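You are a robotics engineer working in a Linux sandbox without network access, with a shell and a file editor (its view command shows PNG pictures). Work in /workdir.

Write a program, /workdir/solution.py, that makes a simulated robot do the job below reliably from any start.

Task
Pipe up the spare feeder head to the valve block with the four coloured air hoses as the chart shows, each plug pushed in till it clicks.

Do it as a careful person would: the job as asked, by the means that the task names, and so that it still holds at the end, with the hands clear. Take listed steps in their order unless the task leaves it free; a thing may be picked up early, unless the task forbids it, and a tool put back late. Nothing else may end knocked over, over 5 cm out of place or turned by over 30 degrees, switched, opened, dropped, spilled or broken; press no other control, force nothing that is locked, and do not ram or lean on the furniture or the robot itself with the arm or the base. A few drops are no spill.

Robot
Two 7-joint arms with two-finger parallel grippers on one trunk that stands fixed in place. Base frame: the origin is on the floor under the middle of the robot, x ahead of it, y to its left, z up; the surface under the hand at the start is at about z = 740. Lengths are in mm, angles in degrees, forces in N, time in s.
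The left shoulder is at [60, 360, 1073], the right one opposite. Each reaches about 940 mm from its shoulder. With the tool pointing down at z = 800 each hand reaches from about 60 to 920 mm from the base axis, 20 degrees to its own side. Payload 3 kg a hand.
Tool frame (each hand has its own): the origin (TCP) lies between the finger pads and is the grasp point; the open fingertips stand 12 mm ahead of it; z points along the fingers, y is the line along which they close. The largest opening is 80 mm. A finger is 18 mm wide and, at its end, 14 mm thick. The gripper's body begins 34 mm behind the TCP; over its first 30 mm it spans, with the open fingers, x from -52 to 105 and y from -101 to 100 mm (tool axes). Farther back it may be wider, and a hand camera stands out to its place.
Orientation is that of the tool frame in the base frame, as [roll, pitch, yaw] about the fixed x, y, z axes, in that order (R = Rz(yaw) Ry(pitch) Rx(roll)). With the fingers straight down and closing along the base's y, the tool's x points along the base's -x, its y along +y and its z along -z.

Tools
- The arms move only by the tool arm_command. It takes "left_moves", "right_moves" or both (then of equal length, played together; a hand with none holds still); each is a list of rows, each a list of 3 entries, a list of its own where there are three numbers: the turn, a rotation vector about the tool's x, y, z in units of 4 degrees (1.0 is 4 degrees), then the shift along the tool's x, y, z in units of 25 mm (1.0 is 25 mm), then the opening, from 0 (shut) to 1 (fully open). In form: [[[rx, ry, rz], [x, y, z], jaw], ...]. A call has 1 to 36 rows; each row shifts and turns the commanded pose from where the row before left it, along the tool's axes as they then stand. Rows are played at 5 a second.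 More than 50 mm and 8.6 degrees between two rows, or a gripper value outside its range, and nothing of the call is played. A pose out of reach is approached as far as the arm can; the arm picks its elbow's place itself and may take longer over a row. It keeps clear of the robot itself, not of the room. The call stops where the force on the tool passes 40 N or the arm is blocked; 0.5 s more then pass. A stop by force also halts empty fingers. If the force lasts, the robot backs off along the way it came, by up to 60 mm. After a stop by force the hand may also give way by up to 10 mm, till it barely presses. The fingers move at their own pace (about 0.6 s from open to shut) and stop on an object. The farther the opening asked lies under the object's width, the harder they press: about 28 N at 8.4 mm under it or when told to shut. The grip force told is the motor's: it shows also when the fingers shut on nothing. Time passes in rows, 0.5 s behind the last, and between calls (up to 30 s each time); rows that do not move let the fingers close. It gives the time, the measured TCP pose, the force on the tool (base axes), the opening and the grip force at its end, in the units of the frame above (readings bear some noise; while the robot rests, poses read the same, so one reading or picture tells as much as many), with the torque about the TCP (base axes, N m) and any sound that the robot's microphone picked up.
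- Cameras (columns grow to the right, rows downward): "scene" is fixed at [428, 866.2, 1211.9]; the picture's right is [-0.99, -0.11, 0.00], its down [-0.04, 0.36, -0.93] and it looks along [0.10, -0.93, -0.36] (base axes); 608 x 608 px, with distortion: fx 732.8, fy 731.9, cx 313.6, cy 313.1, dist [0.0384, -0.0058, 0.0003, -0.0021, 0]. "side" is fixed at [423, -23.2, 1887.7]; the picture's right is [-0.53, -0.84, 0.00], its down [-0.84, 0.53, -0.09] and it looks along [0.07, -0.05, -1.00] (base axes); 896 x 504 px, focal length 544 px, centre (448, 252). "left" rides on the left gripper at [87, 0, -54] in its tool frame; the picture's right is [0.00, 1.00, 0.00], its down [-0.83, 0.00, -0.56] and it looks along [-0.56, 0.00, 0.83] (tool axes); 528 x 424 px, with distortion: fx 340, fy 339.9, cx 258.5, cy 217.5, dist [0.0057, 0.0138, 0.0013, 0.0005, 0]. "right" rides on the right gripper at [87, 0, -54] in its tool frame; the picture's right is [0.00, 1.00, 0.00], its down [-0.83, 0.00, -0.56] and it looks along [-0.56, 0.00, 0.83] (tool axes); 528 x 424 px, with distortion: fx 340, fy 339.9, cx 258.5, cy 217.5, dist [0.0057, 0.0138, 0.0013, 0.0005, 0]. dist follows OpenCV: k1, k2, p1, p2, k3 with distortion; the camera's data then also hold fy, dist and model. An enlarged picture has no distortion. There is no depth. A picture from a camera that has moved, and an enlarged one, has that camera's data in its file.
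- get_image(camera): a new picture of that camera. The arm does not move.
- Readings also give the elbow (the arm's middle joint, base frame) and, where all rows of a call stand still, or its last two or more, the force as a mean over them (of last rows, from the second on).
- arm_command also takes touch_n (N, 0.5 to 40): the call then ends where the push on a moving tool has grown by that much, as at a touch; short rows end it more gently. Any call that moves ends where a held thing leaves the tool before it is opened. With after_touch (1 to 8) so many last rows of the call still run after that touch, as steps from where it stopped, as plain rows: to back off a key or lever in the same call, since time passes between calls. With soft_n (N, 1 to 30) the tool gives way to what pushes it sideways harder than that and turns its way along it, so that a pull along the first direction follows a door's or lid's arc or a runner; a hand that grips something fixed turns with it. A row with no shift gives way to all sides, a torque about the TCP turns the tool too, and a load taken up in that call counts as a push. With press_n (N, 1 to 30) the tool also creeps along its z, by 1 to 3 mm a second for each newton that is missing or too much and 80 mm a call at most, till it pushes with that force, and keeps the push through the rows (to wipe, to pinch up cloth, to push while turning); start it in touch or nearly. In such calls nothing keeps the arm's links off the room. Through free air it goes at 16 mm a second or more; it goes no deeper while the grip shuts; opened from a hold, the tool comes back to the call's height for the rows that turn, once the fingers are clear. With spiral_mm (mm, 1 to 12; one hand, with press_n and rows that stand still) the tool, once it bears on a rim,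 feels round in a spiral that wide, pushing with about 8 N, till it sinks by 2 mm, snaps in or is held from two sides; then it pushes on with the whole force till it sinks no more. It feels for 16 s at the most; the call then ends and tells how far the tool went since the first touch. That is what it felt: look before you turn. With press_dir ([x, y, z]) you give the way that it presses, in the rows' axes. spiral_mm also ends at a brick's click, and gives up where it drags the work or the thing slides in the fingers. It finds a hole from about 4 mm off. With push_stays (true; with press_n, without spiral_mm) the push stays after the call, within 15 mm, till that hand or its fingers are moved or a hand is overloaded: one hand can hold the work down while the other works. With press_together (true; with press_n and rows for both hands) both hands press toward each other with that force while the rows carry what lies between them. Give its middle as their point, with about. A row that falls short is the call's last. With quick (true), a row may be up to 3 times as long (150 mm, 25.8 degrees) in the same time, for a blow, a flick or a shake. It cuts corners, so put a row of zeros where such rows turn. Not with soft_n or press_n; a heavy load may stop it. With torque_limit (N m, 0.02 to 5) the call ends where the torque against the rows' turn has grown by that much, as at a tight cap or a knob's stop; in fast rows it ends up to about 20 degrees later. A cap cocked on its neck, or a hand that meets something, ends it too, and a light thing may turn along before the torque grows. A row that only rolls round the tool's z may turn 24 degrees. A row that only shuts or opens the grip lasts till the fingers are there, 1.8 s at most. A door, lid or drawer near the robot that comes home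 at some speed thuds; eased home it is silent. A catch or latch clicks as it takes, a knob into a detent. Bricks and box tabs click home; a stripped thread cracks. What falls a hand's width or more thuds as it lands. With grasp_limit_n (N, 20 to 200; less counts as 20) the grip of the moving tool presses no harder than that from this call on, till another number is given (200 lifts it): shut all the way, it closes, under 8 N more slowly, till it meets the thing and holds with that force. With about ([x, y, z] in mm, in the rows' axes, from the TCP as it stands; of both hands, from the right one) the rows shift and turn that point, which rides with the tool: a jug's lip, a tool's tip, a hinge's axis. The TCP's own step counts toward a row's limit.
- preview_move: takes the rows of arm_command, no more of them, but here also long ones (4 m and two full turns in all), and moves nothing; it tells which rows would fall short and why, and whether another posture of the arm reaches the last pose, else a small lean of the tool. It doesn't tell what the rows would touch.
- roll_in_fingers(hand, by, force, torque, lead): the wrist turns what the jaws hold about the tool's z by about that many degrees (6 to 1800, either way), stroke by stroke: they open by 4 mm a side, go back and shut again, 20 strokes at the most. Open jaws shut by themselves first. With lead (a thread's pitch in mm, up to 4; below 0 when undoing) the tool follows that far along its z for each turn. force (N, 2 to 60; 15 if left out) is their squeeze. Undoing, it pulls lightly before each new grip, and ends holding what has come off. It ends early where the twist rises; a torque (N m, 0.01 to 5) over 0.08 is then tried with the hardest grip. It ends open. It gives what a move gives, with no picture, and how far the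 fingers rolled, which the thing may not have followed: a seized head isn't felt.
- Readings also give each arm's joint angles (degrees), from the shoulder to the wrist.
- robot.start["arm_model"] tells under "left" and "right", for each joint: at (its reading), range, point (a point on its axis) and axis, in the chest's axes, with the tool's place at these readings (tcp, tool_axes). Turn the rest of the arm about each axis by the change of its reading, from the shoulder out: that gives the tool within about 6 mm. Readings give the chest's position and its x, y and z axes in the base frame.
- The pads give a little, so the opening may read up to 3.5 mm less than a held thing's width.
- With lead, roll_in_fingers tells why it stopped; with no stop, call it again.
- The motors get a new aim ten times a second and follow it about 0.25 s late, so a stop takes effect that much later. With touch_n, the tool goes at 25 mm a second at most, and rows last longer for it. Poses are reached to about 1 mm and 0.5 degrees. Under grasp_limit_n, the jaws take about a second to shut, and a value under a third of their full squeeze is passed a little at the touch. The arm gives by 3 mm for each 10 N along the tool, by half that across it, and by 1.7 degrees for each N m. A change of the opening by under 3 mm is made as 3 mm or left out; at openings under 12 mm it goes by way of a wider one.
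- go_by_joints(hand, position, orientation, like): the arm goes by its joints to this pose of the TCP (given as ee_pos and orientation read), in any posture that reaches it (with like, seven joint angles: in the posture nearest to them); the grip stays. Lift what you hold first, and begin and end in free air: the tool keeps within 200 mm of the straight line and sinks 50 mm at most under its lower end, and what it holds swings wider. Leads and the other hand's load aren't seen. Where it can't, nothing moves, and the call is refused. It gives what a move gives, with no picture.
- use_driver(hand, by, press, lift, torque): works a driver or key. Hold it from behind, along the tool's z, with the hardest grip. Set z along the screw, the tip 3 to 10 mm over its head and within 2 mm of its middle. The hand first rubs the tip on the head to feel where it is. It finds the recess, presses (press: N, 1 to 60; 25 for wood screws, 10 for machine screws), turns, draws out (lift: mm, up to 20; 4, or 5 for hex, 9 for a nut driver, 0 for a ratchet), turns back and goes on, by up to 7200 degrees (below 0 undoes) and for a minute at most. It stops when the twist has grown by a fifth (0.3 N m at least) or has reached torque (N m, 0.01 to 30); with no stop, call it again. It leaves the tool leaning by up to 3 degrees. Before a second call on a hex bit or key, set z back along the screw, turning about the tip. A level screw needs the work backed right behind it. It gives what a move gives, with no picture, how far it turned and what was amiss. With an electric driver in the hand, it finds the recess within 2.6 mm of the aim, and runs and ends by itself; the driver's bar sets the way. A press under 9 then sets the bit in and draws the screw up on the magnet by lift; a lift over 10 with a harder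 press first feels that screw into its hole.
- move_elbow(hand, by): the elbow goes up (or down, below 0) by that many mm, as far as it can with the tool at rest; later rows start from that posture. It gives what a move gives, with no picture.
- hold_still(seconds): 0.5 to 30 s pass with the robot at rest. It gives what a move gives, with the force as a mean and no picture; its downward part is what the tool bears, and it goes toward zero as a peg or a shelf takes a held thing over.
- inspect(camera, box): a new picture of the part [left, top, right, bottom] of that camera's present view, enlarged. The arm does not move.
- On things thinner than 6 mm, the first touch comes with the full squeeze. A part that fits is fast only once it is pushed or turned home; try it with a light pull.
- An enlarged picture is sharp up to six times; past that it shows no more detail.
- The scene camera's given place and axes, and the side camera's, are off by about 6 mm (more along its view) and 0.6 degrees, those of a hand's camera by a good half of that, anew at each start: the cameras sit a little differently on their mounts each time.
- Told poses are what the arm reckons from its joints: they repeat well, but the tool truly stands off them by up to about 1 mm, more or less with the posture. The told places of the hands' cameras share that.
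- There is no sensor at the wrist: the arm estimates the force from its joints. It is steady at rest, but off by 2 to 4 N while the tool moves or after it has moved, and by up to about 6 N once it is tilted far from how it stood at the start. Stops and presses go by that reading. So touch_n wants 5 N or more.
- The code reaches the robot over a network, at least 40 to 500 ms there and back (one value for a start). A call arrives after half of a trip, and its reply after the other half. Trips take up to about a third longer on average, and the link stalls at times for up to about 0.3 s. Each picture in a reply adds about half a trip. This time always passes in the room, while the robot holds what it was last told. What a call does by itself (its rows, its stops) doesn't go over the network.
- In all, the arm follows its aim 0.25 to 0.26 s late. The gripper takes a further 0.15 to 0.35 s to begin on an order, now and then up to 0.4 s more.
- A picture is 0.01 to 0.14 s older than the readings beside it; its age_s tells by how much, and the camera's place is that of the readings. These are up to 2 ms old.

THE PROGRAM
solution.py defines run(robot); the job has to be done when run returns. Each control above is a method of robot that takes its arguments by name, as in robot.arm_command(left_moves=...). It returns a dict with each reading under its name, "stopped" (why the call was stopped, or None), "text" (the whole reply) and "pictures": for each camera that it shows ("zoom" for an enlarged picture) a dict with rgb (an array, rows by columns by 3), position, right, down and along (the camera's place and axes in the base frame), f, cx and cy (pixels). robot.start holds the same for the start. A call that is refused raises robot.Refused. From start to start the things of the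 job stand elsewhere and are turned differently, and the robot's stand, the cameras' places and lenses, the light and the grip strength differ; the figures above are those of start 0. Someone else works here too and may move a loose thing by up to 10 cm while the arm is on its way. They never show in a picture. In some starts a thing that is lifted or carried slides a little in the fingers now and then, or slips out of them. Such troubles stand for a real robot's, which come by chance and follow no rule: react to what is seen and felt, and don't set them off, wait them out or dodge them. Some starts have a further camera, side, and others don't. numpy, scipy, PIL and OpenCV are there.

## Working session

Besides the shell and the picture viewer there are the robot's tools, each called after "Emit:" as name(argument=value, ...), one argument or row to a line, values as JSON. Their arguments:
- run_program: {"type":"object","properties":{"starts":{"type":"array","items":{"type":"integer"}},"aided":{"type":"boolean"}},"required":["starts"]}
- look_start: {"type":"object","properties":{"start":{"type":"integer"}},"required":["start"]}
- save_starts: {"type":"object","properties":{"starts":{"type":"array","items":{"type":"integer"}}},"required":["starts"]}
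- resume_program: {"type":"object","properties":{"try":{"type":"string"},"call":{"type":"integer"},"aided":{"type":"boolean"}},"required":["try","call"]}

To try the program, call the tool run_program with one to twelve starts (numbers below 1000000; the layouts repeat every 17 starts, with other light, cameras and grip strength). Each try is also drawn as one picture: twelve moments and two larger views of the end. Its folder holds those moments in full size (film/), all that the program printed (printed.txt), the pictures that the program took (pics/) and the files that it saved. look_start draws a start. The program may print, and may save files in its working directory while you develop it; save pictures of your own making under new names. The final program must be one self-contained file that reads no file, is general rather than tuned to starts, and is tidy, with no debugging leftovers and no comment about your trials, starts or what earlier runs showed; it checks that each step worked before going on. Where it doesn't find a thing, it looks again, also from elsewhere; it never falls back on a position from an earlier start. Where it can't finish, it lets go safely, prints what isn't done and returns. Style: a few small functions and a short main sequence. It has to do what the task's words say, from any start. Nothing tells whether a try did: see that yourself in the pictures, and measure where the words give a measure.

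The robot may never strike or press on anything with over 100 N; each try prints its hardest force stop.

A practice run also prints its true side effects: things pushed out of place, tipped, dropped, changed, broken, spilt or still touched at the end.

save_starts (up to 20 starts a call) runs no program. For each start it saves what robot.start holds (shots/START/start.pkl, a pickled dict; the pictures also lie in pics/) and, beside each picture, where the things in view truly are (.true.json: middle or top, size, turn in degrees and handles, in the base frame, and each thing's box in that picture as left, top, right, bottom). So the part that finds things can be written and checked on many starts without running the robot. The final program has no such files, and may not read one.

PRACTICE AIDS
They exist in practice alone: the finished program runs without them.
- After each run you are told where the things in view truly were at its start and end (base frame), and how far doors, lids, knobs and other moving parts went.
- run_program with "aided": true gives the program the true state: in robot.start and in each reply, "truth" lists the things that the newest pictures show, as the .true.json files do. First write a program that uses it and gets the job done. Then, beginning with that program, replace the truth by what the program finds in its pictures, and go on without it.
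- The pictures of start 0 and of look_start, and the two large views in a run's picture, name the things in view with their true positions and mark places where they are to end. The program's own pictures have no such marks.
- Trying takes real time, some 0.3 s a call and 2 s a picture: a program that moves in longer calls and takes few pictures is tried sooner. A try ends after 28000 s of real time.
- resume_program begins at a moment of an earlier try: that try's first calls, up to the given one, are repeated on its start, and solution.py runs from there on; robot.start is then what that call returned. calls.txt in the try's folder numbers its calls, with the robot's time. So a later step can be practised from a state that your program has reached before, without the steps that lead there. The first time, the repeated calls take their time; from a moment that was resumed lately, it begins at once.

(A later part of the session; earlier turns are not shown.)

```bash
cd /workdir && ls runs | tail -20 && for s in 1 7 14; do echo "== $s"; grep -n -m1 TROUBLE runs/019_start$s/log.txt; done; wc -l src/*.py
```

```text
017_start0
017_start2
018_start0
018_start10
018_start15
018_start16
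018_start2
018_start5
019_start1
019_start11
019_start12
019_start13
019_start14
019_start15
019_start3
019_start4
019_start6
019_start7
019_start8
019_start9
== 1
194:TROUBLE the left hand did not arrive (out of reach)
== 7
243:TROUBLE the right hand did not arrive (out of reach)
== 14
155:TROUBLE the left hand did not arrive (out of reach)
   51 src/a_head.py
   69 src/b_view.py
   68 src/c_blocks.py
  111 src/d_arm.py
   70 src/e_find.py
   30 src/f_chart.py
   81 src/g_plugs.py
  134 src/h_survey.py
   77 src/i_plan.py
  171 src/j_moves.py
   77 src/k_main.py
  939 total
```

```bash
cd /workdir && cat src/a_head.py src/d_arm.py src/e_find.py
```

```text
"""Pipe the spare feeder head to the valve block with the four air hoses, as the chart shows.

Lengths are in mm, angles in degrees, forces in N; places are in the robot's base frame.
"""
import collections
import contextlib
import itertools

import cv2
import numpy as np
from scipy import ndimage
from scipy.optimize import least_squares
from scipy.sparse import csgraph
from scipy.spatial.distance import cdist
from scipy.spatial.transform import Rotation

HANDS = ("left", "right")
UP = np.array([0.0, 0.0, 1.0])
HUES = {"red": 2.0, "yellow": 47.0, "green": 137.0, "blue": 221.0}
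LEAST_SATURATION = {"red": 0.36, "yellow": 0.44, "green": 0.27, "blue": 0.36}

BENCH_Z, BENCH_DEPTH, BENCH_HALF = 740.0, 295, 560
SOCKET_Z, SOCKET_PITCH, RING_RADIUS = 790.0, 46.0, 9.2
BLOCKS_HALF, BESIDE_BLOCKS = 262, 40    # the blocks' half width with their feet; free depth beside them
SLEEVE_RADIUS, SLEEVE_HALF, FERRULE_RADIUS, PIN_LENGTH = 7.5, 12.1, 5.5, 15.0
HOSE_LENGTH, WIDE_OPEN, AJAR = 460.0, 80.0, 25.0
GRIP_LEAN, GRIP_BACK, GRIP_UP, CARRY_Z, LOOK_Z = 20.0, 7.0, 8.0, 825.0, 815.0
ROUNDS = 28


def heading(yaw, pitch=0.0):
    yaw, pitch = np.radians([yaw, pitch])
    return np.array([np.cos(yaw) * np.cos(pitch), np.sin(yaw) * np.cos(pitch), np.sin(pitch)])


def yaw_of(vector):
    return np.degrees(np.arctan2(vector[1], vector[0]))


def wrap(angle):
    return (angle + 180.0) % 360.0 - 180.0


def unit(vector):
    return vector / np.linalg.norm(vector, axis=-1, keepdims=True)


def tool_axes(yaw, lean):
    """Tool orientation with the fingers down, leaning towards the heading yaw, the camera behind them."""
    return Rotation.from_euler("yz", [-lean, yaw], degrees=True).as_matrix() @ np.diag([-1.0, 1.0, -1.0])


# ---------------------------------------------------------------- the arms

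class Trouble(Exception):
    """A step did not work out."""


class Pose:
    """A place of the TCP, with the hand's yaw and lean as in tool_axes."""

    def __init__(self, place, yaw, lean):
        self.place, self.yaw, self.lean = np.array(place, float), float(yaw), float(lean)
        self.axes = tool_axes(yaw, lean)

    def shifted(self, by):
        return Pose(self.place + by, self.yaw, self.lean)

    def at_height(self, z):
        return self.shifted((z - self.place[2]) * UP)

    def steps_to(self, goal, step, turn=7.0):
        swing = np.hypot(goal.yaw - self.yaw, goal.lean - self.lean)
        count = int(np.ceil(max(np.linalg.norm(goal.place - self.place) / step, swing / turn, 1)))
        return [Pose(self.place + k * (goal.place - self.place), self.yaw + k * (goal.yaw - self.yaw),
                     self.lean + k * (goal.lean - self.lean)) for k in np.arange(1, count + 1) / count]


class Arm:
    """One arm with its gripper and camera; aim is the pose that it was last told."""

    def __init__(self, robot, hand):
        self.robot, self.hand, self.side = robot, hand, 1 if hand == "left" else -1
        self.gains, self.mount = colour_cast(robot.start["pictures"][hand]), np.zeros(6)
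        self.aim, self.gap = Pose(np.zeros(3), 0, 0), WIDE_OPEN
        self.note(robot.start)
        self.aim, self.easy_joints = self.pose, self.joints

    def note(self, reply):
        axes = Rotation.from_euler("xyz", reply[self.hand + "_orientation"], degrees=True).as_matrix()
        yaw = self.aim.yaw + wrap(yaw_of(axes[:, 1]) - 90 - self.aim.yaw)
        self.pose = Pose(reply[self.hand + "_ee_pos"], yaw, np.degrees(np.arctan2(-axes[2, 0], -axes[2, 2])))
        self.pose.axes = axes
        self.force = np.array(reply.get(self.hand + "_mean force", reply[self.hand + "_contact_force"]), float)
        self.opening, self.stopped = reply[self.hand + "_opening"], reply["stopped"]
        self.joints = reply[self.hand + "_joint angles"]
        self.clicked = any(line.startswith("heard") and "snap" in line for line in reply["text"].splitlines())

    def path(self, goals, step, turn=7.0):
        poses = [self.aim]
        for goal in goals:
            poses += poses[-1].steps_to(goal, step, turn)
        return poses

    def rows(self, poses):
        return [[(Rotation.from_matrix(a.axes.T @ b.axes).as_rotvec(degrees=True) / 4).tolist(),
                 ((b.place - a.place) @ a.axes / 25).tolist(), self.gap / WIDE_OPEN] for a, b in zip(poses, poses[1:])]

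    def move(self, *goals, step=40.0, rest=0, **options):
        """Go through the goals, then stand still for some rows; False if the move was stopped."""
        poses = self.path(goals, step)
        poses += poses[-1:] * rest
        for first in range(0, len(poses) - 1, 36):
            part = poses[first:first + 37]
            self.note(self.robot.arm_command(**{self.hand + "_moves": self.rows(part)}, **options))
            self.aim = self.pose if self.stopped else part[-1]
            if self.stopped:
                return False
        return True

    def go(self, *goals, **options):
        """Move through free air; wait for an arm that lags, and make up for one that has ended beside its aim."""
        self.move(*goals, **options)
        for wait in (True, False):
            if not self.stopped and np.linalg.norm(self.pose.place - goals[-1].place) > 3:
                self.aim = self.aim if wait else self.pose
                self.move(goals[-1], step=10, rest=5)
        if self.stopped or np.linalg.norm(self.pose.place - goals[-1].place) > 4:
            self.aim = self.pose
            raise Trouble(f"the {self.hand} hand did not arrive ({self.stopped or 'out of reach'})")

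    def unwind(self):
        """In free air, bring an elbow that has swung far out back up, as it stood at the start."""
        if abs(self.joints[2]) > 45:
            orientation = Rotation.from_matrix(self.aim.axes).as_euler("xyz", degrees=True)
            with contextlib.suppress(self.robot.Refused):
                self.note(self.robot.go_by_joints(hand=self.hand, position=self.aim.place.tolist(),
                                                  orientation=orientation.tolist(), like=list(self.easy_joints)))
                self.aim = self.pose

    def set_gap(self, gap):
        self.gap = gap
        self.move(rest=2)

    def reaches(self, *goals):
        poses = self.path(goals, 400.0, 45.0)
        try:
            return "fall short" not in self.robot.preview_move(**{self.hand + "_moves": self.rows(poses)})["text"]
        except self.robot.Refused:
            return False

    def look(self):
        return View(self.robot.get_image(camera=self.hand)["pictures"][self.hand], self.gains).mounted(self.mount)

    def look_closely(self, view, point, width):
        """An enlarged picture, about width mm wide, of the place where the present view shows a point."""
        half = width / 2 * view.scale(point) * view.size / view.size[0]
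        half = np.minimum(half, view.size / 2)
        middle = np.clip(view.project(point), half, view.size - half)
        box = np.r_[middle - half, middle + half].round().astype(int).tolist()
        return View(self.robot.inspect(camera=self.hand, box=box)["pictures"]["zoom"], self.gains).mounted(self.mount)


# ---------------------------------------------------------------- finding the blocks

def find_blocks(arms):
    """Look over the bench until both blocks have been seen: the valve block and the blue-grey feeder head."""
    found = {}
    for x, y, yaw in ((450, 190, -10), (400, 230, 15), (400, 190, -35), (520, 190, -10)):
        for arm in arms:
            arm.go(Pose([x, arm.side * y, 1010], arm.side * yaw, 12), rest=1)
            for block, blueness in socket_rows(arm.look()):
                found.setdefault(blueness > 0.115, block)
        if len(found) == 2:
            return found[False], found[True]
    raise Trouble("the valve block and the feeder head were not both found")


def bench_frame(blocks):
    """A frame midway between the blocks' faces, at the bench's top."""
    middle = (blocks[0].middle + blocks[1].middle) / 2
    return Block([middle[0], middle[1], BENCH_Z], (blocks[0].yaw + blocks[1].yaw) / 2)


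def rest_pose(arm, bench):
    return Pose(bench.at(-200, arm.side * 480, 1110), bench.yaw, -10)


def measure_blocks(arms, blocks):
    """Look at the sockets from several sides; fit the blocks' places and the cameras' mounts to these views."""
    bench, sightings = bench_frame(blocks), []
    for arm in arms:
        arm.go(rest_pose(arm, bench))
    for number, arm in enumerate(arms):
        near, far = sorted(blocks, key=lambda block: -arm.side * bench.local(block.middle)[1])
        for block, swing, lean, back, z in ((near, 35, 5, 70, 930), (near, -35, 25, 110, 885), (near, 0, 20, 60, 885),
                                            (far, 0, 20, 90, 885), (bench, 0, -10, 50, 1000)):
            yaw = block.yaw + arm.side * swing
            pose = Pose(block.middle - back * heading(yaw) - 30 * abs(swing) / 35 * block.inward, yaw, lean).at_height(z)
            if arm.reaches(pose):
                arm.go(pose, rest=2)
                view = arm.look()
                for which, index in itertools.product(range(2), range(4)):
                    pixel = ring_pixel(view, blocks[which], index)
                    if pixel is not None:
                        sightings.append((number, view, which, index, pixel))
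        arm.go(rest_pose(arm, bench))
    return fit_blocks(arms, blocks, sightings)


def fit_blocks(arms, blocks, sightings):
    def unpack(x):
        return [Block(x[i:i + 3], x[i + 3]) for i in (0, 4)], x[8:].reshape(2, 6)

    def misses(x):
        fitted, mounts = unpack(x)
        out = [mounts / [4, 4, 4, 0.4, 0.4, 0.4] * 0.5, (x[[2, 6]] - SOCKET_Z) * 0.5]
        for number, view, which, index, pixel in sightings:
            view.mounted(mounts[number])
            out.append(np.cross(fitted[which].socket(index) - view.origin, view.rays(pixel)[0]) / 2)
        return np.concatenate([np.ravel(part) for part in out])

    seen = [(number, which) for number, _, which, _, _ in sightings]
    if any(sum(pair[axis] == value for pair in seen) < 8 for axis in (0, 1) for value in (0, 1)):
        raise Trouble("too few sockets were seen")
    start = np.r_[blocks[0].middle, blocks[0].yaw, blocks[1].middle, blocks[1].yaw, np.zeros(12)]
    fit = least_squares(misses, start, loss="soft_l1", f_scale=0.5)
    fitted, mounts = unpack(fit.x)
    for arm, mount in zip(arms, mounts):
        arm.mount = mount
    return fitted
```

```bash
cd /workdir && cat src/h_survey.py src/i_plan.py
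```

```text
# ---------------------------------------------------------------- the state of the bench

def longest_line(points, at_edge):
    """The longest line through scattered points, 1 mm a step.

    It leaps gaps, by choice straight ahead or where the hose leaves the bench's edge and comes back.
    """
    ways = points[:, None] - points
    lengths = np.linalg.norm(ways, axis=2)
    near = ways * (lengths < 16)[..., None]
    grain = np.einsum("ija,ijb->iab", near, near)
    swerve = 1 - np.einsum("ija,iab,ijb->ij", ways, grain, ways) / (lengths ** 2 * np.einsum("iaa->i", grain)[:, None] + 1e-6)
    tree = csgraph.minimum_spanning_tree(lengths * np.where(np.outer(at_edge, at_edge), 0.1, 1 + 3 * (swerve + swerve.T)))
    tree = lengths * (tree.toarray() > 0)
    first = csgraph.dijkstra(tree, False, 0).argmax()
    reach, before = csgraph.dijkstra(tree, False, first, return_predecessors=True)
    chain = [reach.argmax()]
    while chain[-1] != first:
        chain.append(before[chain[-1]])
    line = points[chain]
    for blur in (4.0, 0.5):
        run = np.r_[0, np.cumsum(np.linalg.norm(np.diff(line, axis=0), axis=1))]
        line = np.array([np.interp(np.arange(0, run[-1]), run, values) for values in line.T]).T
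        line = ndimage.gaussian_filter1d(line, blur, axis=0, mode="nearest")
    return line


class Map:
    """Where each colour shows on the bench before and beside the blocks, in cells of 1 mm."""

    def __init__(self, views, bench):
        inward, leftward = np.mgrid[-BENCH_DEPTH:BESIDE_BLOCKS, -BENCH_HALF:BENCH_HALF]
        self.bench, self.places, self.seen, self.masks = bench, bench.at(inward, leftward, BENCH_Z + 5), {}, {}
        for colour in HUES:
            left, right = self.seen[colour] = [view.sample(view.colour_mask(colour), self.places) > 0.5 for view in views]
            mask = np.where(leftward > 0, left, right) & ((inward < 0) | (abs(leftward) > BLOCKS_HALF))
            labels, _ = ndimage.label(mask)
            self.masks[colour] = mask & (np.bincount(labels.ravel())[labels] > 25)

    def cells(self, *colours):
        return np.concatenate([np.zeros((0, 3))] + [self.places[self.masks[colour]] for colour in colours])

    def line(self, colour):
        """The middle line of a hose from end to end, anticlockwise; None if too little of it shows."""
        rows, cols = np.nonzero(self.masks[colour])
        if len(rows) < 400:
            return None
        squares = np.unique(np.c_[rows, cols] // 5, axis=0, return_inverse=True)[1].ravel()
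        cells = self.cells(colour)
        near = cdist(cells[np.unique(squares, return_index=True)[1]], cells) < 7
        points = np.unique(near @ cells / near.sum(1)[:, None], axis=0)
        line = longest_line(points, self.bench.local(points)[:, 0] < 8 - BENCH_DEPTH)
        return line if np.cross(line - line[0], np.gradient(line, axis=0))[:, 2].sum() > 0 else line[::-1]

    def plug(self, colour, line):
        """The plug that lies in plain view at the start of a hose's line, or None."""
        depth = ndimage.distance_transform_edt(self.seen[colour][int(self.bench.local(line[0])[1] < 0)])
        labels, _ = ndimage.label(depth > 4)
        for label in np.unique(labels[depth > 5.9]):
            core = self.places[labels == label]
            middle, (_, spread, axes) = core.mean(0), np.linalg.svd(core - core.mean(0), full_matrices=False)
            way = axes[0] * np.sign(axes[0] @ (middle - line[:50][-1]))
            if 70 < len(core) < 400 and spread[0] > 1.3 * spread[1] and np.linalg.norm(middle - line[0]) < 20:
                return Plug(colour, [middle[0], middle[1], BENCH_Z + SLEEVE_RADIUS], yaw_of(way))
        return None


class End:
    """One end of a hose. home is its plug as it sits when clicked in; plug and line are as last surveyed."""

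    def __init__(self, colour, block, index, bench):
        self.colour, self.block = colour, block
        self.home = Plug(colour, block.socket(index) - SLEEVE_HALF * block.inward, block.yaw)
        self.leftward = bench.local(self.home.middle)[1]
        self.side = int(np.sign(self.leftward))
        self.mate = self.plug = self.line = None
        self.offered = self.in_socket = self.done = False
        self.tries = self.misses = 0

    def check_socket(self, view):
        gap = gap_at_socket(self.home, view) if self.offered else None
        self.in_socket, self.done = gap is not None, gap is not None and gap < 1.4
        self.plug = self.home.varied(-gap) if self.in_socket else None

    def trace(self, bench_map):
        """Find this end on the bench: the end away from a mate in its socket, else the one on its own side."""
        self.line = bench_map.line(self.colour)
        if self.line is None or self.in_socket:
            return
        if self.mate.in_socket:
            flip = np.linalg.norm(self.line[[0, -1]] - self.mate.home.middle, axis=1).argmax()
        else:
            flip = self.side < 0
        self.line = self.line[::-1] if flip else self.line
        self.plug = bench_map.plug(self.colour, self.line)


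class Site:
    """The arms, the blocks and the eight hose ends."""

    def __init__(self, arms, blocks, chart):
        self.arms, self.blocks, self.bench, self.map, self.ends = arms, blocks, bench_frame(blocks), None, []
        for colour, indices in chart.items():
            first, second = (End(colour, block, index, self.bench) for block, index in zip(blocks, indices))
            first.mate, second.mate = second, first
            self.ends += [first, second]

    def survey(self):
        """Look down with both hands: which plugs are home, and where do the others lie?"""
        for arm in sorted(self.arms, key=lambda arm: arm.side * self.bench.local(arm.pose.place)[1]):
            arm.gap = WIDE_OPEN
            arm.go(Pose(self.bench.at(-110, arm.side * 220, 1110), self.bench.yaw, -25), rest=2)
            arm.unwind()
        views = [arm.look() for arm in self.arms]
        for arm, view in zip(self.arms, views):
            ends = [end for end in self.ends if end.side == arm.side]
            close = arm.look_closely(view, ends[0].block.middle - 20 * self.bench.inward, 200)
            for end in ends:
                end.check_socket(close)
        self.map = Map(views, self.bench)
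        for end in self.ends:
            end.trace(self.map)

    def arm_for(self, *poses):
        """The arm that best suits these poses and reaches them all, with the other one out of its way; or None."""
        leftish = np.mean([self.bench.local(pose.place)[1] - 5 * (pose.yaw - self.bench.yaw) for pose in poses])
        for arm, other in sorted(itertools.permutations(self.arms), key=lambda pair: -pair[0].side * leftish):
            rest = rest_pose(other, self.bench)
            if np.linalg.norm(other.aim.place - rest.place) > 10:
                other.go(rest)
            if arm.reaches(*poses):
                return arm
        return None

# ---------------------------------------------------------------- room for the hand

def corners(xs, ys, zs):
    return np.array(list(itertools.product(xs, ys, zs)), float)


HAND_HULL = np.r_[corners((-10, 10), (-28, 28), (12,)), corners((-10, 10), (-40, 40), (-20,)),
                  corners((-30, 0, 30), np.linspace(-102, 102, 15), (-34, -110)),
                  corners((-52,), (-16, 16), (-43, -110)), corners((91, 106), (-15, 15), (-44, -60))]


def gaps(points, others):
    """For each point, the level distance to the nearest of the others."""
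    return cdist(np.atleast_2d(points)[:, :2], others[:, :2]).min(1, initial=1000.0)


def hand_fits(site, pose):
    """Whether the hand can come down to a pose clear of the blocks, the chart and the plugs in their sockets."""
    hull = pose.place + HAND_HULL @ pose.axes.T
    inward, leftward = site.bench.local(hull).T
    plugs = [end.home.varied(-back).middle for end in site.ends if end.in_socket for back in (0, 15, 30)]
    return (np.all(inward < np.where(abs(leftward) < BLOCKS_HALF, -6, BESIDE_BLOCKS))
            and gaps(hull[hull[:, 2] < SOCKET_Z + 20], np.reshape(plugs, (-1, 3))).min() > 18)


def fingers_fit(site, colour, pose):
    """Whether the fingers would come down on the bare bench, with nothing but this hose between them."""
    def under(cells):
        along, aside = np.abs((cells - pose.place) @ np.array([heading(pose.yaw), heading(pose.yaw + 90)]).T).T
        return aside[(along < 12) & (aside < AJAR / 2 + 16)]

    own = under(site.map.cells(colour))
    return len(own) > 60 and np.sum(own > 12) + len(under(site.map.cells(*set(HUES) - {colour}))) < 10


def covered(site, end, colours):
    """The places along an end's hose, in mm from its tip, where hoses of these colours lie over it."""
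    return np.nonzero(gaps(end.line, site.map.cells(*colours)) < 0.9)[0]


def piped(site):
    return {end.colour for end in site.ends if end.in_socket and end.mate.in_socket}


def under_span(site, end, points):
    """Whether points lie where an end's hose hangs once both its plugs are in."""
    inward, leftward = site.bench.local(points).T
    middle, half = (end.leftward + end.mate.leftward) / 2, abs(end.leftward - end.mate.leftward) / 2
    return np.hypot((leftward - middle) / (half + 30), inward / (0.88 * np.sqrt(HOSE_LENGTH ** 2 / 4 - half ** 2))) < 1


def free_places(site, end, spans):
    """Places on the bench for a loose plug, clear of other things and of the spans of these ends, nearest first."""
    inward, leftward = site.bench.local(end.line[12])
    places = site.bench.at(*corners(range(-230, -80, 10), leftward + np.arange(-200, 201, 10), (0,)).T[:2], BENCH_Z)
    others = np.r_[site.map.cells(*set(HUES) - {end.colour})[::3], end.line[-60:]]
    room = np.min([gaps(places - back * site.bench.inward, others) for back in (-15, 10, 35, 60)], axis=0)
    cost = np.linalg.norm(places - end.line[12], axis=1) + 20 * np.maximum(42 - room, 0)
    cost += 1000 * (np.linalg.norm(places - end.line[12], axis=1) < 25)
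    cost += 1000 * (np.linalg.norm(places - end.line[-1], axis=1) > 270)
    cost += 1000 * (end.side * site.bench.local(places)[:, 1] < end.side * site.bench.local(end.line[-12])[1] + 45)
    cost += 1000 * (abs(site.bench.local(places)[:, 1]) > BENCH_HALF - 90)
    for span in spans:
        cost += 1000 * under_span(site, span, places + 25 * site.bench.inward)
    return places[np.argsort(cost)]


def in_the_way(site, end):
    """Loose ends of other hoses that lie over this hose, or where it is going to hang."""
    found = []
    for other in site.ends:
        if other.colour != end.colour and not other.in_socket and other.line is not None:
            crossings = end.line[covered(site, end, [other.colour])]
            if under_span(site, end, other.line[12]) or gaps(other.line[:len(other.line) // 2], crossings).min() < 5:
                found.append(other)
    return found
```

```bash
cd /workdir && cat src/j_moves.py src/k_main.py; cat wrap.py
```

```text
# ---------------------------------------------------------------- handling

def let_go(arm):
    """Open the fingers a little and lift the hand clear."""
    arm.set_gap(AJAR)
    arm.go(arm.aim.shifted(-40 * arm.aim.axes[:, 2]), step=12)
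    arm.go(arm.aim.at_height(max(arm.aim.place[2], 910)))


def take(arm, pose, least, most, leeway=3.0):
    """Come down on a thing and grip it; its width must read between least and most."""
    arm.gap = AJAR
    arm.go(pose.shifted(22 * UP), step=25)
    arm.move(pose, step=4, touch_n=10)
    if arm.pose.place[2] > pose.place[2] + leeway:
        raise Trouble("the fingers came down on something")
    arm.set_gap(0.0)
    if not least < arm.opening < most:
        raise Trouble(f"the grip closed at {arm.opening:.1f} mm")


def viewpoints(plug):
    return Pose(plug.middle + 130 * UP, plug.yaw, 5), plug.grip().shifted(55 * UP)


def look_at_plug(arm, guess):
    """Measure a plug from two sides on the way down to it."""
    views = []
    for pose in viewpoints(guess):
        arm.go(pose, rest=2)
        views.append(arm.look_closely(arm.look(), guess.middle, 80))
    plug, misfit = fit_plug(guess, views, np.array([10, 10, 4, 20, 8]))
    LOG('   lying', guess.local(plug.middle), round(plug.yaw - guess.yaw), round(plug.pitch, 1), round(misfit, 2)); TRUTH(plug)
    if misfit > 0.8 or abs(plug.pitch) > 20 or np.linalg.norm(plug.middle - guess.middle) > 25:
        raise Trouble(f"the {plug.colour} plug does not lie as it seemed to")
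    if plug.middle[2] < BENCH_Z + SLEEVE_RADIUS + 1.5 and abs(plug.pitch) < 4:
        return Plug(plug.colour, [*plug.middle[:2], BENCH_Z + SLEEVE_RADIUS], plug.yaw)
    return plug


def holds(site, end):
    """Where a loose end can be held, best first: the hand's pose, and the plug as it lies or seems to."""
    beyond, found = covered(site, end, piped(site)).max(initial=0), []
    if end.plug and not beyond:
        found.append((end.plug.grip(), end.plug))
    plug = end.plug or Plug(end.colour, end.line[8], yaw_of(end.line[5] - end.line[40]))
    for run in range(max(beyond + 30, 48), len(end.line) - 50, 8):
        way = yaw_of(end.line[run - 8] - end.line[run + 8])
        pose = Pose(end.line[run], site.bench.yaw + wrap(2 * (way - site.bench.yaw)) / 2, 0)
        if fingers_fit(site, end.colour, pose):
            found.append((pose.at_height(BENCH_Z + 12.7), plug))
    return [hold for hold in found if hand_fits(site, hold[0])]


def plan_shift(site, end, spans):
    """An arm, and its poses for taking hold of a loose end and for laying it down at a free place."""
    choices = holds(site, end)
    choices = choices[2 * end.misses % max(len(choices), 1):][:15:2]
    for (grip, plug), place in itertools.product(choices, free_places(site, end, spans)[:40:10]):
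        askew = wrap(plug.yaw - site.bench.yaw)
        turn = np.clip(np.clip(askew, -50, 50) - askew, -45, 45) if not grip.lean else -askew / 2
        offset = Rotation.from_euler("z", turn, degrees=True).apply(grip.place - plug.middle)
        inward, leftward = site.bench.local(place + offset)
        drop = Pose(site.bench.at(max(inward, 15 - BENCH_DEPTH), leftward, grip.place[2] + 2), grip.yaw + turn, grip.lean)
        approach = viewpoints(plug) if grip.lean else [grip.at_height(900)]
        arm = hand_fits(site, drop) and site.arm_for(*approach, grip, drop, drop.at_height(900))
        if arm:
            return arm, grip, drop
    raise Trouble(f"there is no room to take hold of the {end.colour} hose")


def shift(site, end, spans):
    """Lay a loose end at a free place, holding it by its plug or else by the hose behind that."""
    arm, grip, drop = plan_shift(site, end, spans)
    LOG('SHIFT', end.colour, end.side, arm.hand, 'lean', grip.lean, site.bench.local(grip.place), round(grip.yaw - site.bench.yaw), '->', site.bench.local(drop.place), round(drop.yaw - site.bench.yaw))
    if grip.lean:
        take(arm, look_at_plug(arm, end.plug).grip(), 11.5, 16.0, leeway=5.5)
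    else:
        arm.go(grip.at_height(900))
        take(arm, grip, 1.0, 8.0)
    arm.move(arm.aim.shifted(25 * UP), drop.shifted(25 * UP), step=5, touch_n=10)
    arm.move(arm.aim.at_height(drop.place[2]), step=5, touch_n=10)
    let_go(arm)


def aim_held_plug(arm, home, tilt):
    """Look how the plug sits in the fingers; the hand's pose that puts it home, were it tilted by so much more."""
    guess = Plug(home.colour, arm.pose.place, arm.pose.yaw, arm.pose.lean - GRIP_LEAN).varied(GRIP_BACK, up=-GRIP_UP)
    plug = fit_held_plug(guess, arm.look_closely(arm.look(), guess.middle, 50))
    TRUTH(guess)
    if plug is None:
        raise Trouble(f"the {home.colour} plug has slid in the fingers")
    plug = plug.varied(-SLEEVE_HALF, pitch=tilt).varied(SLEEVE_HALF)
    along, _, up = plug.local(arm.pose.place)
    return Pose(home.varied(along, up=up).middle, home.yaw, arm.pose.lean - plug.pitch)


def click_in(arm, home, goal):
    """Feel the pin into its socket and push till it clicks; False if it has not found the socket."""
    def short():
        return (goal.place - arm.pose.place) @ home.axis

    idle = arm.force
    arm.move(rest=5, press_n=30, spiral_mm=4, press_dir=(home.axis @ arm.aim.axes).tolist())
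    LOG('   spiral', arm.clicked, home.local(arm.pose.place) - home.local(goal.place), (arm.force - idle) @ np.array([home.axis, home.side, home.top]).T)
    arm.aim, clicked, pushed_on = arm.pose, arm.clicked, arm.clicked
    for angle in range(0, 1800, 110):
        if pushed_on or short() > PIN_LENGTH - 5:
            break
        force = arm.force - idle
        push, wobble = -force @ home.axis, heading(angle)[:2] @ np.array([home.side, home.top])
        ease = (force + push * home.axis + 2 * wobble * (push > 25)) / 8
        arm.move(arm.aim.shifted(np.clip((33 - push) / 4, -1, 2.5) * home.axis + ease), rest=2)
        pushed_on, clicked = clicked, clicked or arm.clicked
        LOG('   push', arm.clicked, home.local(arm.pose.place) - home.local(goal.place), (arm.force - idle) @ np.array([home.axis, home.side, home.top]).T)
    arm.move(arm.pose, step=3)
    return clicked or short() <= PIN_LENGTH - 5


def route(site, end):
    """Poses from above a lying plug to above the front of its socket; the first plug of a hose goes well round."""
    lift, over = end.plug.grip().at_height(CARRY_Z), end.home.varied(-PIN_LENGTH - 5).grip().at_height(CARRY_Z)
    inward, leftward = site.bench.local(lift.place)
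    back = -100 if end.mate.in_socket else -145
    clear = Pose(site.bench.at(min(inward, back), leftward, CARRY_Z), lift.yaw, lift.lean)
    return [lift, clear, Pose(site.bench.at(back, end.leftward, CARRY_Z), over.yaw, over.lean), over]


def insert(arm, end, over):
    """Put the plug that is held above the front of its socket into it."""
    for tilt in (0, -7, 7):
        arm.go(over.at_height(LOOK_Z), step=8, rest=2)
        goal = aim_held_plug(arm, end.home, tilt)
        front = goal.shifted(-(PIN_LENGTH + 4) * end.home.axis)
        arm.go(front, step=8, rest=2)
        end.offered = True
        if click_in(arm, end.home, goal):
            return
        arm.go(front, step=8)
    raise Trouble(f"the {end.colour} plug did not go in")


def connect(site, end, arm):
    """Pick up a lying plug and click it into its socket; lay it down again if that fails."""
    LOG('CONNECT', end.colour, end.side, arm.hand, site.bench.local(end.plug.middle), round(end.plug.yaw - site.bench.yaw))
    end.plug = look_at_plug(arm, end.plug)
    path = route(site, end)
    take(arm, end.plug.grip(), 11.5, 16.0)
    try:
        arm.go(*path, step=20)
        insert(arm, end, path[-1])
    except Trouble:
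        if arm.opening > 3:
            passed = path[:np.argmin([np.linalg.norm(pose.place - arm.pose.place) for pose in path]) + 1]
            arm.go(*passed[::-1], end.plug.grip().shifted(6 * UP), step=15)
        raise
    let_go(arm)


def push_home(site, end):
    """Take hold of a plug that stands proud of its socket and push it on."""
    LOG('PUSH HOME', end.colour, end.side)
    grip = end.plug.grip()
    arm = site.arm_for(grip.at_height(900), grip)
    if arm is None:
        raise Trouble(f"the {end.colour} plug is out of reach")
    arm.go(grip.at_height(900))
    take(arm, grip, 11.5, 16.0)
    click_in(arm, end.home, end.home.grip())
    let_go(arm)

# ---------------------------------------------------------------- the job

def next_end(site):
    """The end to work on: that of a hose already begun, else of the hose nearest the sockets, the leading end first."""
    def order(end):
        inward, leftward = site.bench.local(end.line.mean(0))
        outward = end.side * ((end.leftward + end.mate.leftward) / 2 - leftward)
        return end.tries // 6, not end.in_socket, not end.mate.in_socket, round(np.hypot(inward, leftward)), -outward

    return min((end for end in site.ends if not end.done and end.line is not None), key=order, default=None)


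def arm_to_connect(site, end):
    """The arm that can pick up an end's plug as it lies and bring it to its socket, or None."""
    if end.plug is None or len(covered(site, end, piped(site))):
        return None
    grip = end.plug.grip()
    if hand_fits(site, grip) and fingers_fit(site, end.colour, grip):
        return site.arm_for(*viewpoints(end.plug), grip, *route(site, end), end.home.grip())
    return None


def next_step(site, end, cleared):
    """The end to be handled next for getting this end's plug home, and the step that handles it."""
    spans = [other for other in site.ends if other.colour in piped(site)]
    for other in [] if end.in_socket else in_the_way(site, end):
        if cleared[other, end.colour] < 2:
            cleared[other, end.colour] += 1
            return other, lambda: shift(site, other, spans + [end])
    end.tries += 1
    if end.in_socket:
        return end, lambda: push_home(site, end)
    arm = end.misses % 3 < 2 and arm_to_connect(site, end)
    return end, lambda: connect(site, end, arm) if arm else shift(site, end, spans)


def recover(arms):
    """Let go of whatever is held low over the bench and lift the hands clear."""
    for arm in arms:
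        if arm.pose.place[2] < 880:
            with contextlib.suppress(Trouble):
                let_go(arm)


def pipe_up(site):
    """Survey the bench and take one step, again and again, until all plugs are seen to be home."""
    cleared = collections.Counter()
    for _ in range(ROUNDS):
        end = None
        try:
            site.survey(); SNAP(site)
            end = next_end(site)
            if end is None:
                return
            end, step = next_step(site, end, cleared)
            step()
            end.misses = 0
        except Trouble as trouble:
            print("Trying again:", trouble); LOG('TROUBLE', trouble)
            if end:
                end.misses += 1
            recover(site.arms)
    site.survey()


def run(robot):
    arms = [Arm(robot, hand) for hand in HANDS]
    try:
        blocks = measure_blocks(arms, find_blocks(arms))
        site = Site(arms, blocks, read_chart(arms, bench_frame(blocks)))
        pipe_up(site)
    except Trouble as trouble:
        print("Not done:", trouble)
        return
    missing = [f"{end.colour} plug" for end in site.ends if not end.done]
    print("Not done: " + ", ".join(missing) if missing else "All eight plugs are clicked in.")

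# ======== development wrapper
import pickle, time as _time
np.set_printoptions(precision=1,suppress=True,linewidth=200)
_LOG=open('log.txt','w',buffering=1)
def LOG(*a): print(*a,file=_LOG)
class _Spy:
    def __init__(s,r): s.r=r; s.start=r.start; s.Refused=r.Refused; s.n=0; s.last=r.start
    def __getattr__(s,name):
        f=getattr(s.r,name)
        def call(**k):
            s.n+=1
            try: r=f(**k)
            except s.r.Refused as e: LOG('#',s.n,name,'REFUSED',e); raise
            s.last=r
            h='left' if 'left_moves' in k or k.get('hand')=='left' else 'right'
            extra=[l for l in r['text'].splitlines() if not l.startswith(('time','left_','right_','chest','left joints','right joints','truth'))]
            if name in('get_image','inspect'): LOG('#',s.n,name,k['camera'])
            elif name=='preview_move':
                if 'short' in r['text']: LOG('#',s.n,name,h,r['text'][:260].replace('\n',' '))
            else: LOG('#',s.n,r['time'],h[0],len(k.get(h+'_moves',[])),{a:b for a,b in k.items() if 'moves' not in a and a!='press_dir'} or '',r[h+'_ee_pos'],r[h+'_orientation'],'F',r[h+'_contact_force'],'o',r[h+'_opening'],'J',np.round(r[h+'_joint angles']).astype(int).tolist(),extra or '')
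            return r
        return call
_run=run
def run(robot):
    global SPY
    SPY=_Spy(robot); _run(SPY)
def TRUTH(plug):
    T=[t for t in SPY.last.get('truth') or [] if t['name']==plug.colour+' hose plug']
    if T:
        t=min(T,key=lambda t:np.linalg.norm(t['centre']-plug.middle))
        LOG('      truth-est',plug.local(np.array(t['centre'])),'yaw',round(wrap(t['yaw']+90-plug.yaw)),'tilt',t['tilt'])
def SNAP(site,n=[0]):
    if not n[0]: pickle.dump(dict(blocks=[(b.middle,b.yaw) for b in site.blocks],mounts=[a.mount for a in site.arms],gains=[a.gains for a in site.arms]),open('cal.pkl','wb'))
    im=np.zeros(site.map.places.shape,np.uint8)
    for c,b in dict(red=(0,0,255),yellow=(0,255,255),green=(0,255,0),blue=(255,140,0)).items(): im[site.map.masks[c]]=b
    im=im[::-1,::-1].copy()
    def px(p): i,l=site.bench.local(p); return int(round(BENCH_HALF-1-l)),int(round(BESIDE_BLOCKS-1-i))
    for b in site.blocks: cv2.line(im,px(b.at(4,100,790)),px(b.at(4,-100,790)),(130,130,130),6)
    for e in site.ends:
        if e.in_socket: cv2.circle(im,px(e.home.middle+30*e.home.axis),7,(255,255,255) if e.done else (255,0,255),-1)
        elif e.plug: cv2.arrowedLine(im,px(e.plug.middle),px(e.plug.middle+28*e.plug.axis),(255,255,255),2)
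    cv2.imwrite(f'map{n[0]:02d}.png',im); LOG('SURVEY',n[0],'done',sum(e.done for e in site.ends)); n[0]+=1
```

```bash
cd /workdir && sed -n 170,205p runs/019_start1/log.txt | cut -c1-260
```

```text
   spiral True [ 1.9 -0.9  0.3] [-8.7 -1.7  0.7]
# 152 231.6 r 1  [545.0, 198.3, 798.3] [-179.8, 19.1, -177.6] F [-1.0, 0.0, -2.4] o 13.6 J [67, 52, -19, 89, -1, 29, 54] 
# 153 232.9 r 2  [545.1, 198.3, 798.3] [180.0, 18.6, -177.6] F [-1.2, -0.6, -2.1] o 24.8 J [66, 52, -19, 89, 0, 30, 54] 
# 154 234.4 r 4  [532.2, 198.6, 835.9] [180.0, 18.6, -177.6] F [-0.5, -0.2, -2.9] o 24.8 J [68, 46, -20, 93, -1, 31, 55] 
# 155 235.5 r 2  [532.7, 198.1, 910.4] [179.9, 18.6, -177.6] F [0.1, 0.3, -2.3] o 24.8 J [69, 39, -21, 93, -3, 38, 54] 
# 156 238.6 r 12  [467.4, -126.7, 1109.4] [-179.9, -25.0, -177.3] F [-1.5, 0.6, -2.8] o 79.4 J [48, 0, -22, 111, 9, 93, 22] 
# 157 241.9 l 9  [445.8, 311.6, 1109.8] [-179.7, -25.1, -177.9] F [-2.1, -1.2, -0.7] o 80.1 J [10, -13, -5, 125, 3, 93, 8] 
# 158 get_image left
# 159 get_image right
# 160 inspect left
   socket red -1.0 1.0
   socket yellow -1.2 1.0
# 161 inspect right
   socket red -0.2 1.0
   socket yellow -0.2 1.0
SURVEY 4 done 4
# 162 246.4 r 7  [389.5, -389.6, 1110.1] [179.9, -10.0, -177.2] F [-1.3, -0.3, -2.6] o 79.4 J [35, -41, -32, 143, -19, 84, 12] 
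CONNECT blue -1 left [-192.2  260. ] -30
# 164 249.8 l 9  [361.2, 347.2, 877.2] [-179.8, 4.8, 152.7] F [-1.2, 1.4, 0.3] o 80.1 J [42, -27, -56, 173, -48, 27, 5] 
# 165 get_image left
# 166 inspect left
# 167 251.3 l 5  [361.0, 347.5, 869.0] [180.0, 6.8, 152.7] F [-1.9, 1.9, 0.3] o 80.1 J [46, -26, -63, 174, -55, 23, 9] ["left hand out of reach, approached as far as the arm can: row 1 (row 1: the arm would meet the robot's body; short by 14.0 mm and 3.0 degre
# 168 253.2 l 6  [360.9, 347.5, 869.1] [180.0, 6.8, 152.7] F [-1.9, 1.8, 0.4] o 80.1 J [46, -27, -63, 174, -55, 23, 9] 
# 169 254.1 l 11  [360.9, 347.5, 867.6] [180.0, 6.8, 152.7] F [-1.7, 1.6, 0.2] o 80.1 J [46, -26, -64, 174, -55, 23, 9] ["left hand out of reach, approached as far as the arm can: row 1 (row 1: the arm would meet the robot's body; short by 9.0 mm and 2.0 degre
TROUBLE the left hand did not arrive (out of reach)
# 170 256.0 l 2  [360.7, 347.4, 867.5] [180.0, 7.2, 152.7] F [-1.9, 1.1, 0.7] o 25.2 J [46, -26, -64, 174, -56, 22, 9] 
# 171 256.9 l 4  [359.6, 347.9, 871.6] [180.0, 7.2, 152.7] F [-2.3, 1.4, 0.3] o 25.2 J [45, -28, -62, 174, -56, 24, 9] ["left hand out of reach, approached as far as the arm can: row 1 (row 1: the arm would meet the robot's body; short by 6.0 mm and 0.0 degree
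# 172 258.7 l 6  [359.6, 347.9, 871.6] [180.0, 7.2, 152.7] F [-2.4, 1.5, 0.2] o 25.2 J [45, -28, -62, 174, -56, 24, 9] 
# 173 261.2 l 9  [356.8, 350.3, 907.2] [-180.0, 6.8, 152.7] F [-1.8, 1.3, -0.2] o 25.2 J [42, -42, -59, 174, -55, 39, 8] 
# 174 262.1 l 1  [356.9, 350.5, 910.4] [-180.0, 6.8, 152.7] F [-1.5, 1.8, 0.3] o 25.2 J [42, -43, -58, 174, -55, 40, 8] 
# 175 264.7 l 9  [448.2, 312.3, 1110.2] [-179.7, -25.4, -177.6] F [-1.0, 0.0, -0.9] o 80.1 J [63, -22, -52, 124, -8, 94, 21] 
# 176 267.0 l 0 {'hand': 'left', 'position': [447.01603906201, 311.84274789570765, 1110.0], 'orientation': [-180.0, -24.999999999999996, -177.35187487241714], 'like': [1.0, -7.4, 3.4, 120.8, 0.5, 66.6, 4.2]} [447.5, 312.1, 1110.0] [180.0, -25.1, -177.4] F [-2.
# 177 270.3 r 9  [467.4, -127.5, 1109.8] [179.8, -25.0, -177.2] F [-1.0, -1.0, -2.0] o 79.4 J [50, -1, -24, 111, 9, 92, 21] 
# 178 get_image left
# 179 get_image right
# 180 inspect left
```

```bash
cd /workdir && for s in 1 7 14 8; do echo "== $s"; grep -v '^#' runs/019_start$s/log.txt | grep -E 'SURVEY|CONNECT|SHIFT|TROUBLE|PUSH' | head -24 | cut -c1-150; done; grep -n "out of reach" runs/019_start1/log.txt | head -3 | cut -c100-700
```

```text
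== 1
SURVEY 0 done 0
CONNECT red 1 left [ -76.6 -137.4] -27
SURVEY 1 done 1
CONNECT red -1 left [-185.7  -11.6] -77
SURVEY 2 done 2
CONNECT yellow -1 left [-176.8   81.4] -27
SURVEY 3 done 3
CONNECT yellow 1 right [-171.9   12.4] 73
SURVEY 4 done 4
CONNECT blue -1 left [-192.2  260. ] -30
TROUBLE the left hand did not arrive (out of reach)
SURVEY 5 done 4
CONNECT blue -1 left [-191.7  260.1] -30
TROUBLE the left hand did not arrive (out of reach)
SURVEY 6 done 4
SHIFT blue -1 right lean 0.0 [-242.6  287.2] -23 -> [-220.6  284.1] -23
SURVEY 7 done 4
CONNECT blue -1 left [-169.1  259.5] -29
TROUBLE the left hand did not arrive (out of reach)
TROUBLE the left hand did not arrive (out of reach)
TROUBLE the left hand did not arrive (out of reach)
TROUBLE the left hand did not arrive (out of reach)
TROUBLE the left hand did not arrive (out of reach)
TROUBLE the left hand did not arrive (out of reach)
== 7
SURVEY 0 done 0
SHIFT yellow 1 left lean 20.0 [-50.8 171.9] -1 -> [-97.  210.2] -1
SURVEY 1 done 0
SHIFT yellow -1 left lean 20.0 [-52.6  82.8] -7 -> [-177.   110.8] -4
SURVEY 2 done 0
CONNECT red 1 left [-101.9   12.1] 12
SURVEY 3 done 1
CONNECT red -1 left [-128.7    9.1] -56
SURVEY 4 done 2
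SHIFT green 1 right lean 0.0 [-110.6 -206.1] -10 -> [-156.6 -210.4] -10
SURVEY 5 done 2
CONNECT yellow -1 left [-163.7  105.4] -17
SURVEY 6 done 3
CONNECT yellow 1 right [-176.1   11.1] 79
TROUBLE the right hand did not arrive (out of reach)
TROUBLE the right hand did not arrive (out of reach)
TROUBLE the right hand did not arrive (out of reach)
TROUBLE the right hand did not arrive (out of reach)
TROUBLE the right hand did not arrive (out of reach)
TROUBLE the right hand did not arrive (out of reach)
TROUBLE the right hand did not arrive (out of reach)
TROUBLE the right hand did not arrive (out of reach)
TROUBLE the right hand did not arrive (out of reach)
TROUBLE the right hand did not arrive (out of reach)
== 14
SURVEY 0 done 0
SHIFT yellow -1 right lean 20.0 [-81.7  95.4] 31 -> [-186.8   93.9] 15
SURVEY 1 done 0
CONNECT red 1 left [-106.    -0.4] 13
SURVEY 2 done 1
CONNECT red -1 left [-129.     5.6] -55
SURVEY 3 done 2
SHIFT yellow 1 left lean 20.0 [-142.6  158.7] 2 -> [-237.   136.5] 1
TROUBLE the left hand did not arrive (out of reach)
TROUBLE the left hand did not arrive (out of reach)
TROUBLE the left hand did not arrive (out of reach)
TROUBLE the left hand did not arrive (out of reach)
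TROUBLE the left hand did not arrive (out of reach)
TROUBLE the left hand did not arrive (out of reach)
TROUBLE the left hand did not arrive (out of reach)
TROUBLE the left hand did not arrive (out of reach)
TROUBLE the left hand did not arrive (out of reach)
TROUBLE the left hand did not arrive (out of reach)
TROUBLE the left hand did not arrive (out of reach)
TROUBLE the left hand did not arrive (out of reach)
TROUBLE the left hand did not arrive (out of reach)
TROUBLE the left hand did not arrive (out of reach)
TROUBLE the left hand did not arrive (out of reach)
TROUBLE the left hand did not arrive (out of reach)
== 8
SURVEY 0 done 0
SHIFT red 1 right lean 20.0 [ -95.8 -133.9] 20 -> [-146.9 -171.6] 10
SURVEY 1 done 0
CONNECT yellow -1 right [-39.4  18.8] -3
SURVEY 2 done 1
CONNECT yellow 1 right [-143.8   -2.1] 64
SURVEY 3 done 2
CONNECT red 1 right [-132.7 -162.4] 18
SURVEY 4 done 3
CONNECT red -1 left [-169.5   -3.2] -73
SURVEY 5 done 4
CONNECT blue -1 left [-189.3  219.6] 9
SURVEY 6 done 5
CONNECT blue 1 right [-202.3  151. ] 84
SURVEY 7 done 6
CONNECT green 1 right [-143.8 -264. ] 28
TROUBLE the right hand did not arrive (out of reach)
SURVEY 8 done 6
CONNECT green 1 right [-141.5 -262.7] 16
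SURVEY 9 done 7
CONNECT green -1 right [-164.5 -155.4] -72
SURVEY 10 done 8
, -63, 174, -55, 23, 9] ["left hand out of reach, approached as far as the arm can: row 1 (row 1: the arm would meet the robot's body; short by 14.0 mm and 3.0 degrees)"]
6, -64, 174, -55, 23, 9] ["left hand out of reach, approached as far as the arm can: row 1 (row 1: the arm would meet the robot's body; short by 9.0 mm and 2.0 degrees)"]
```

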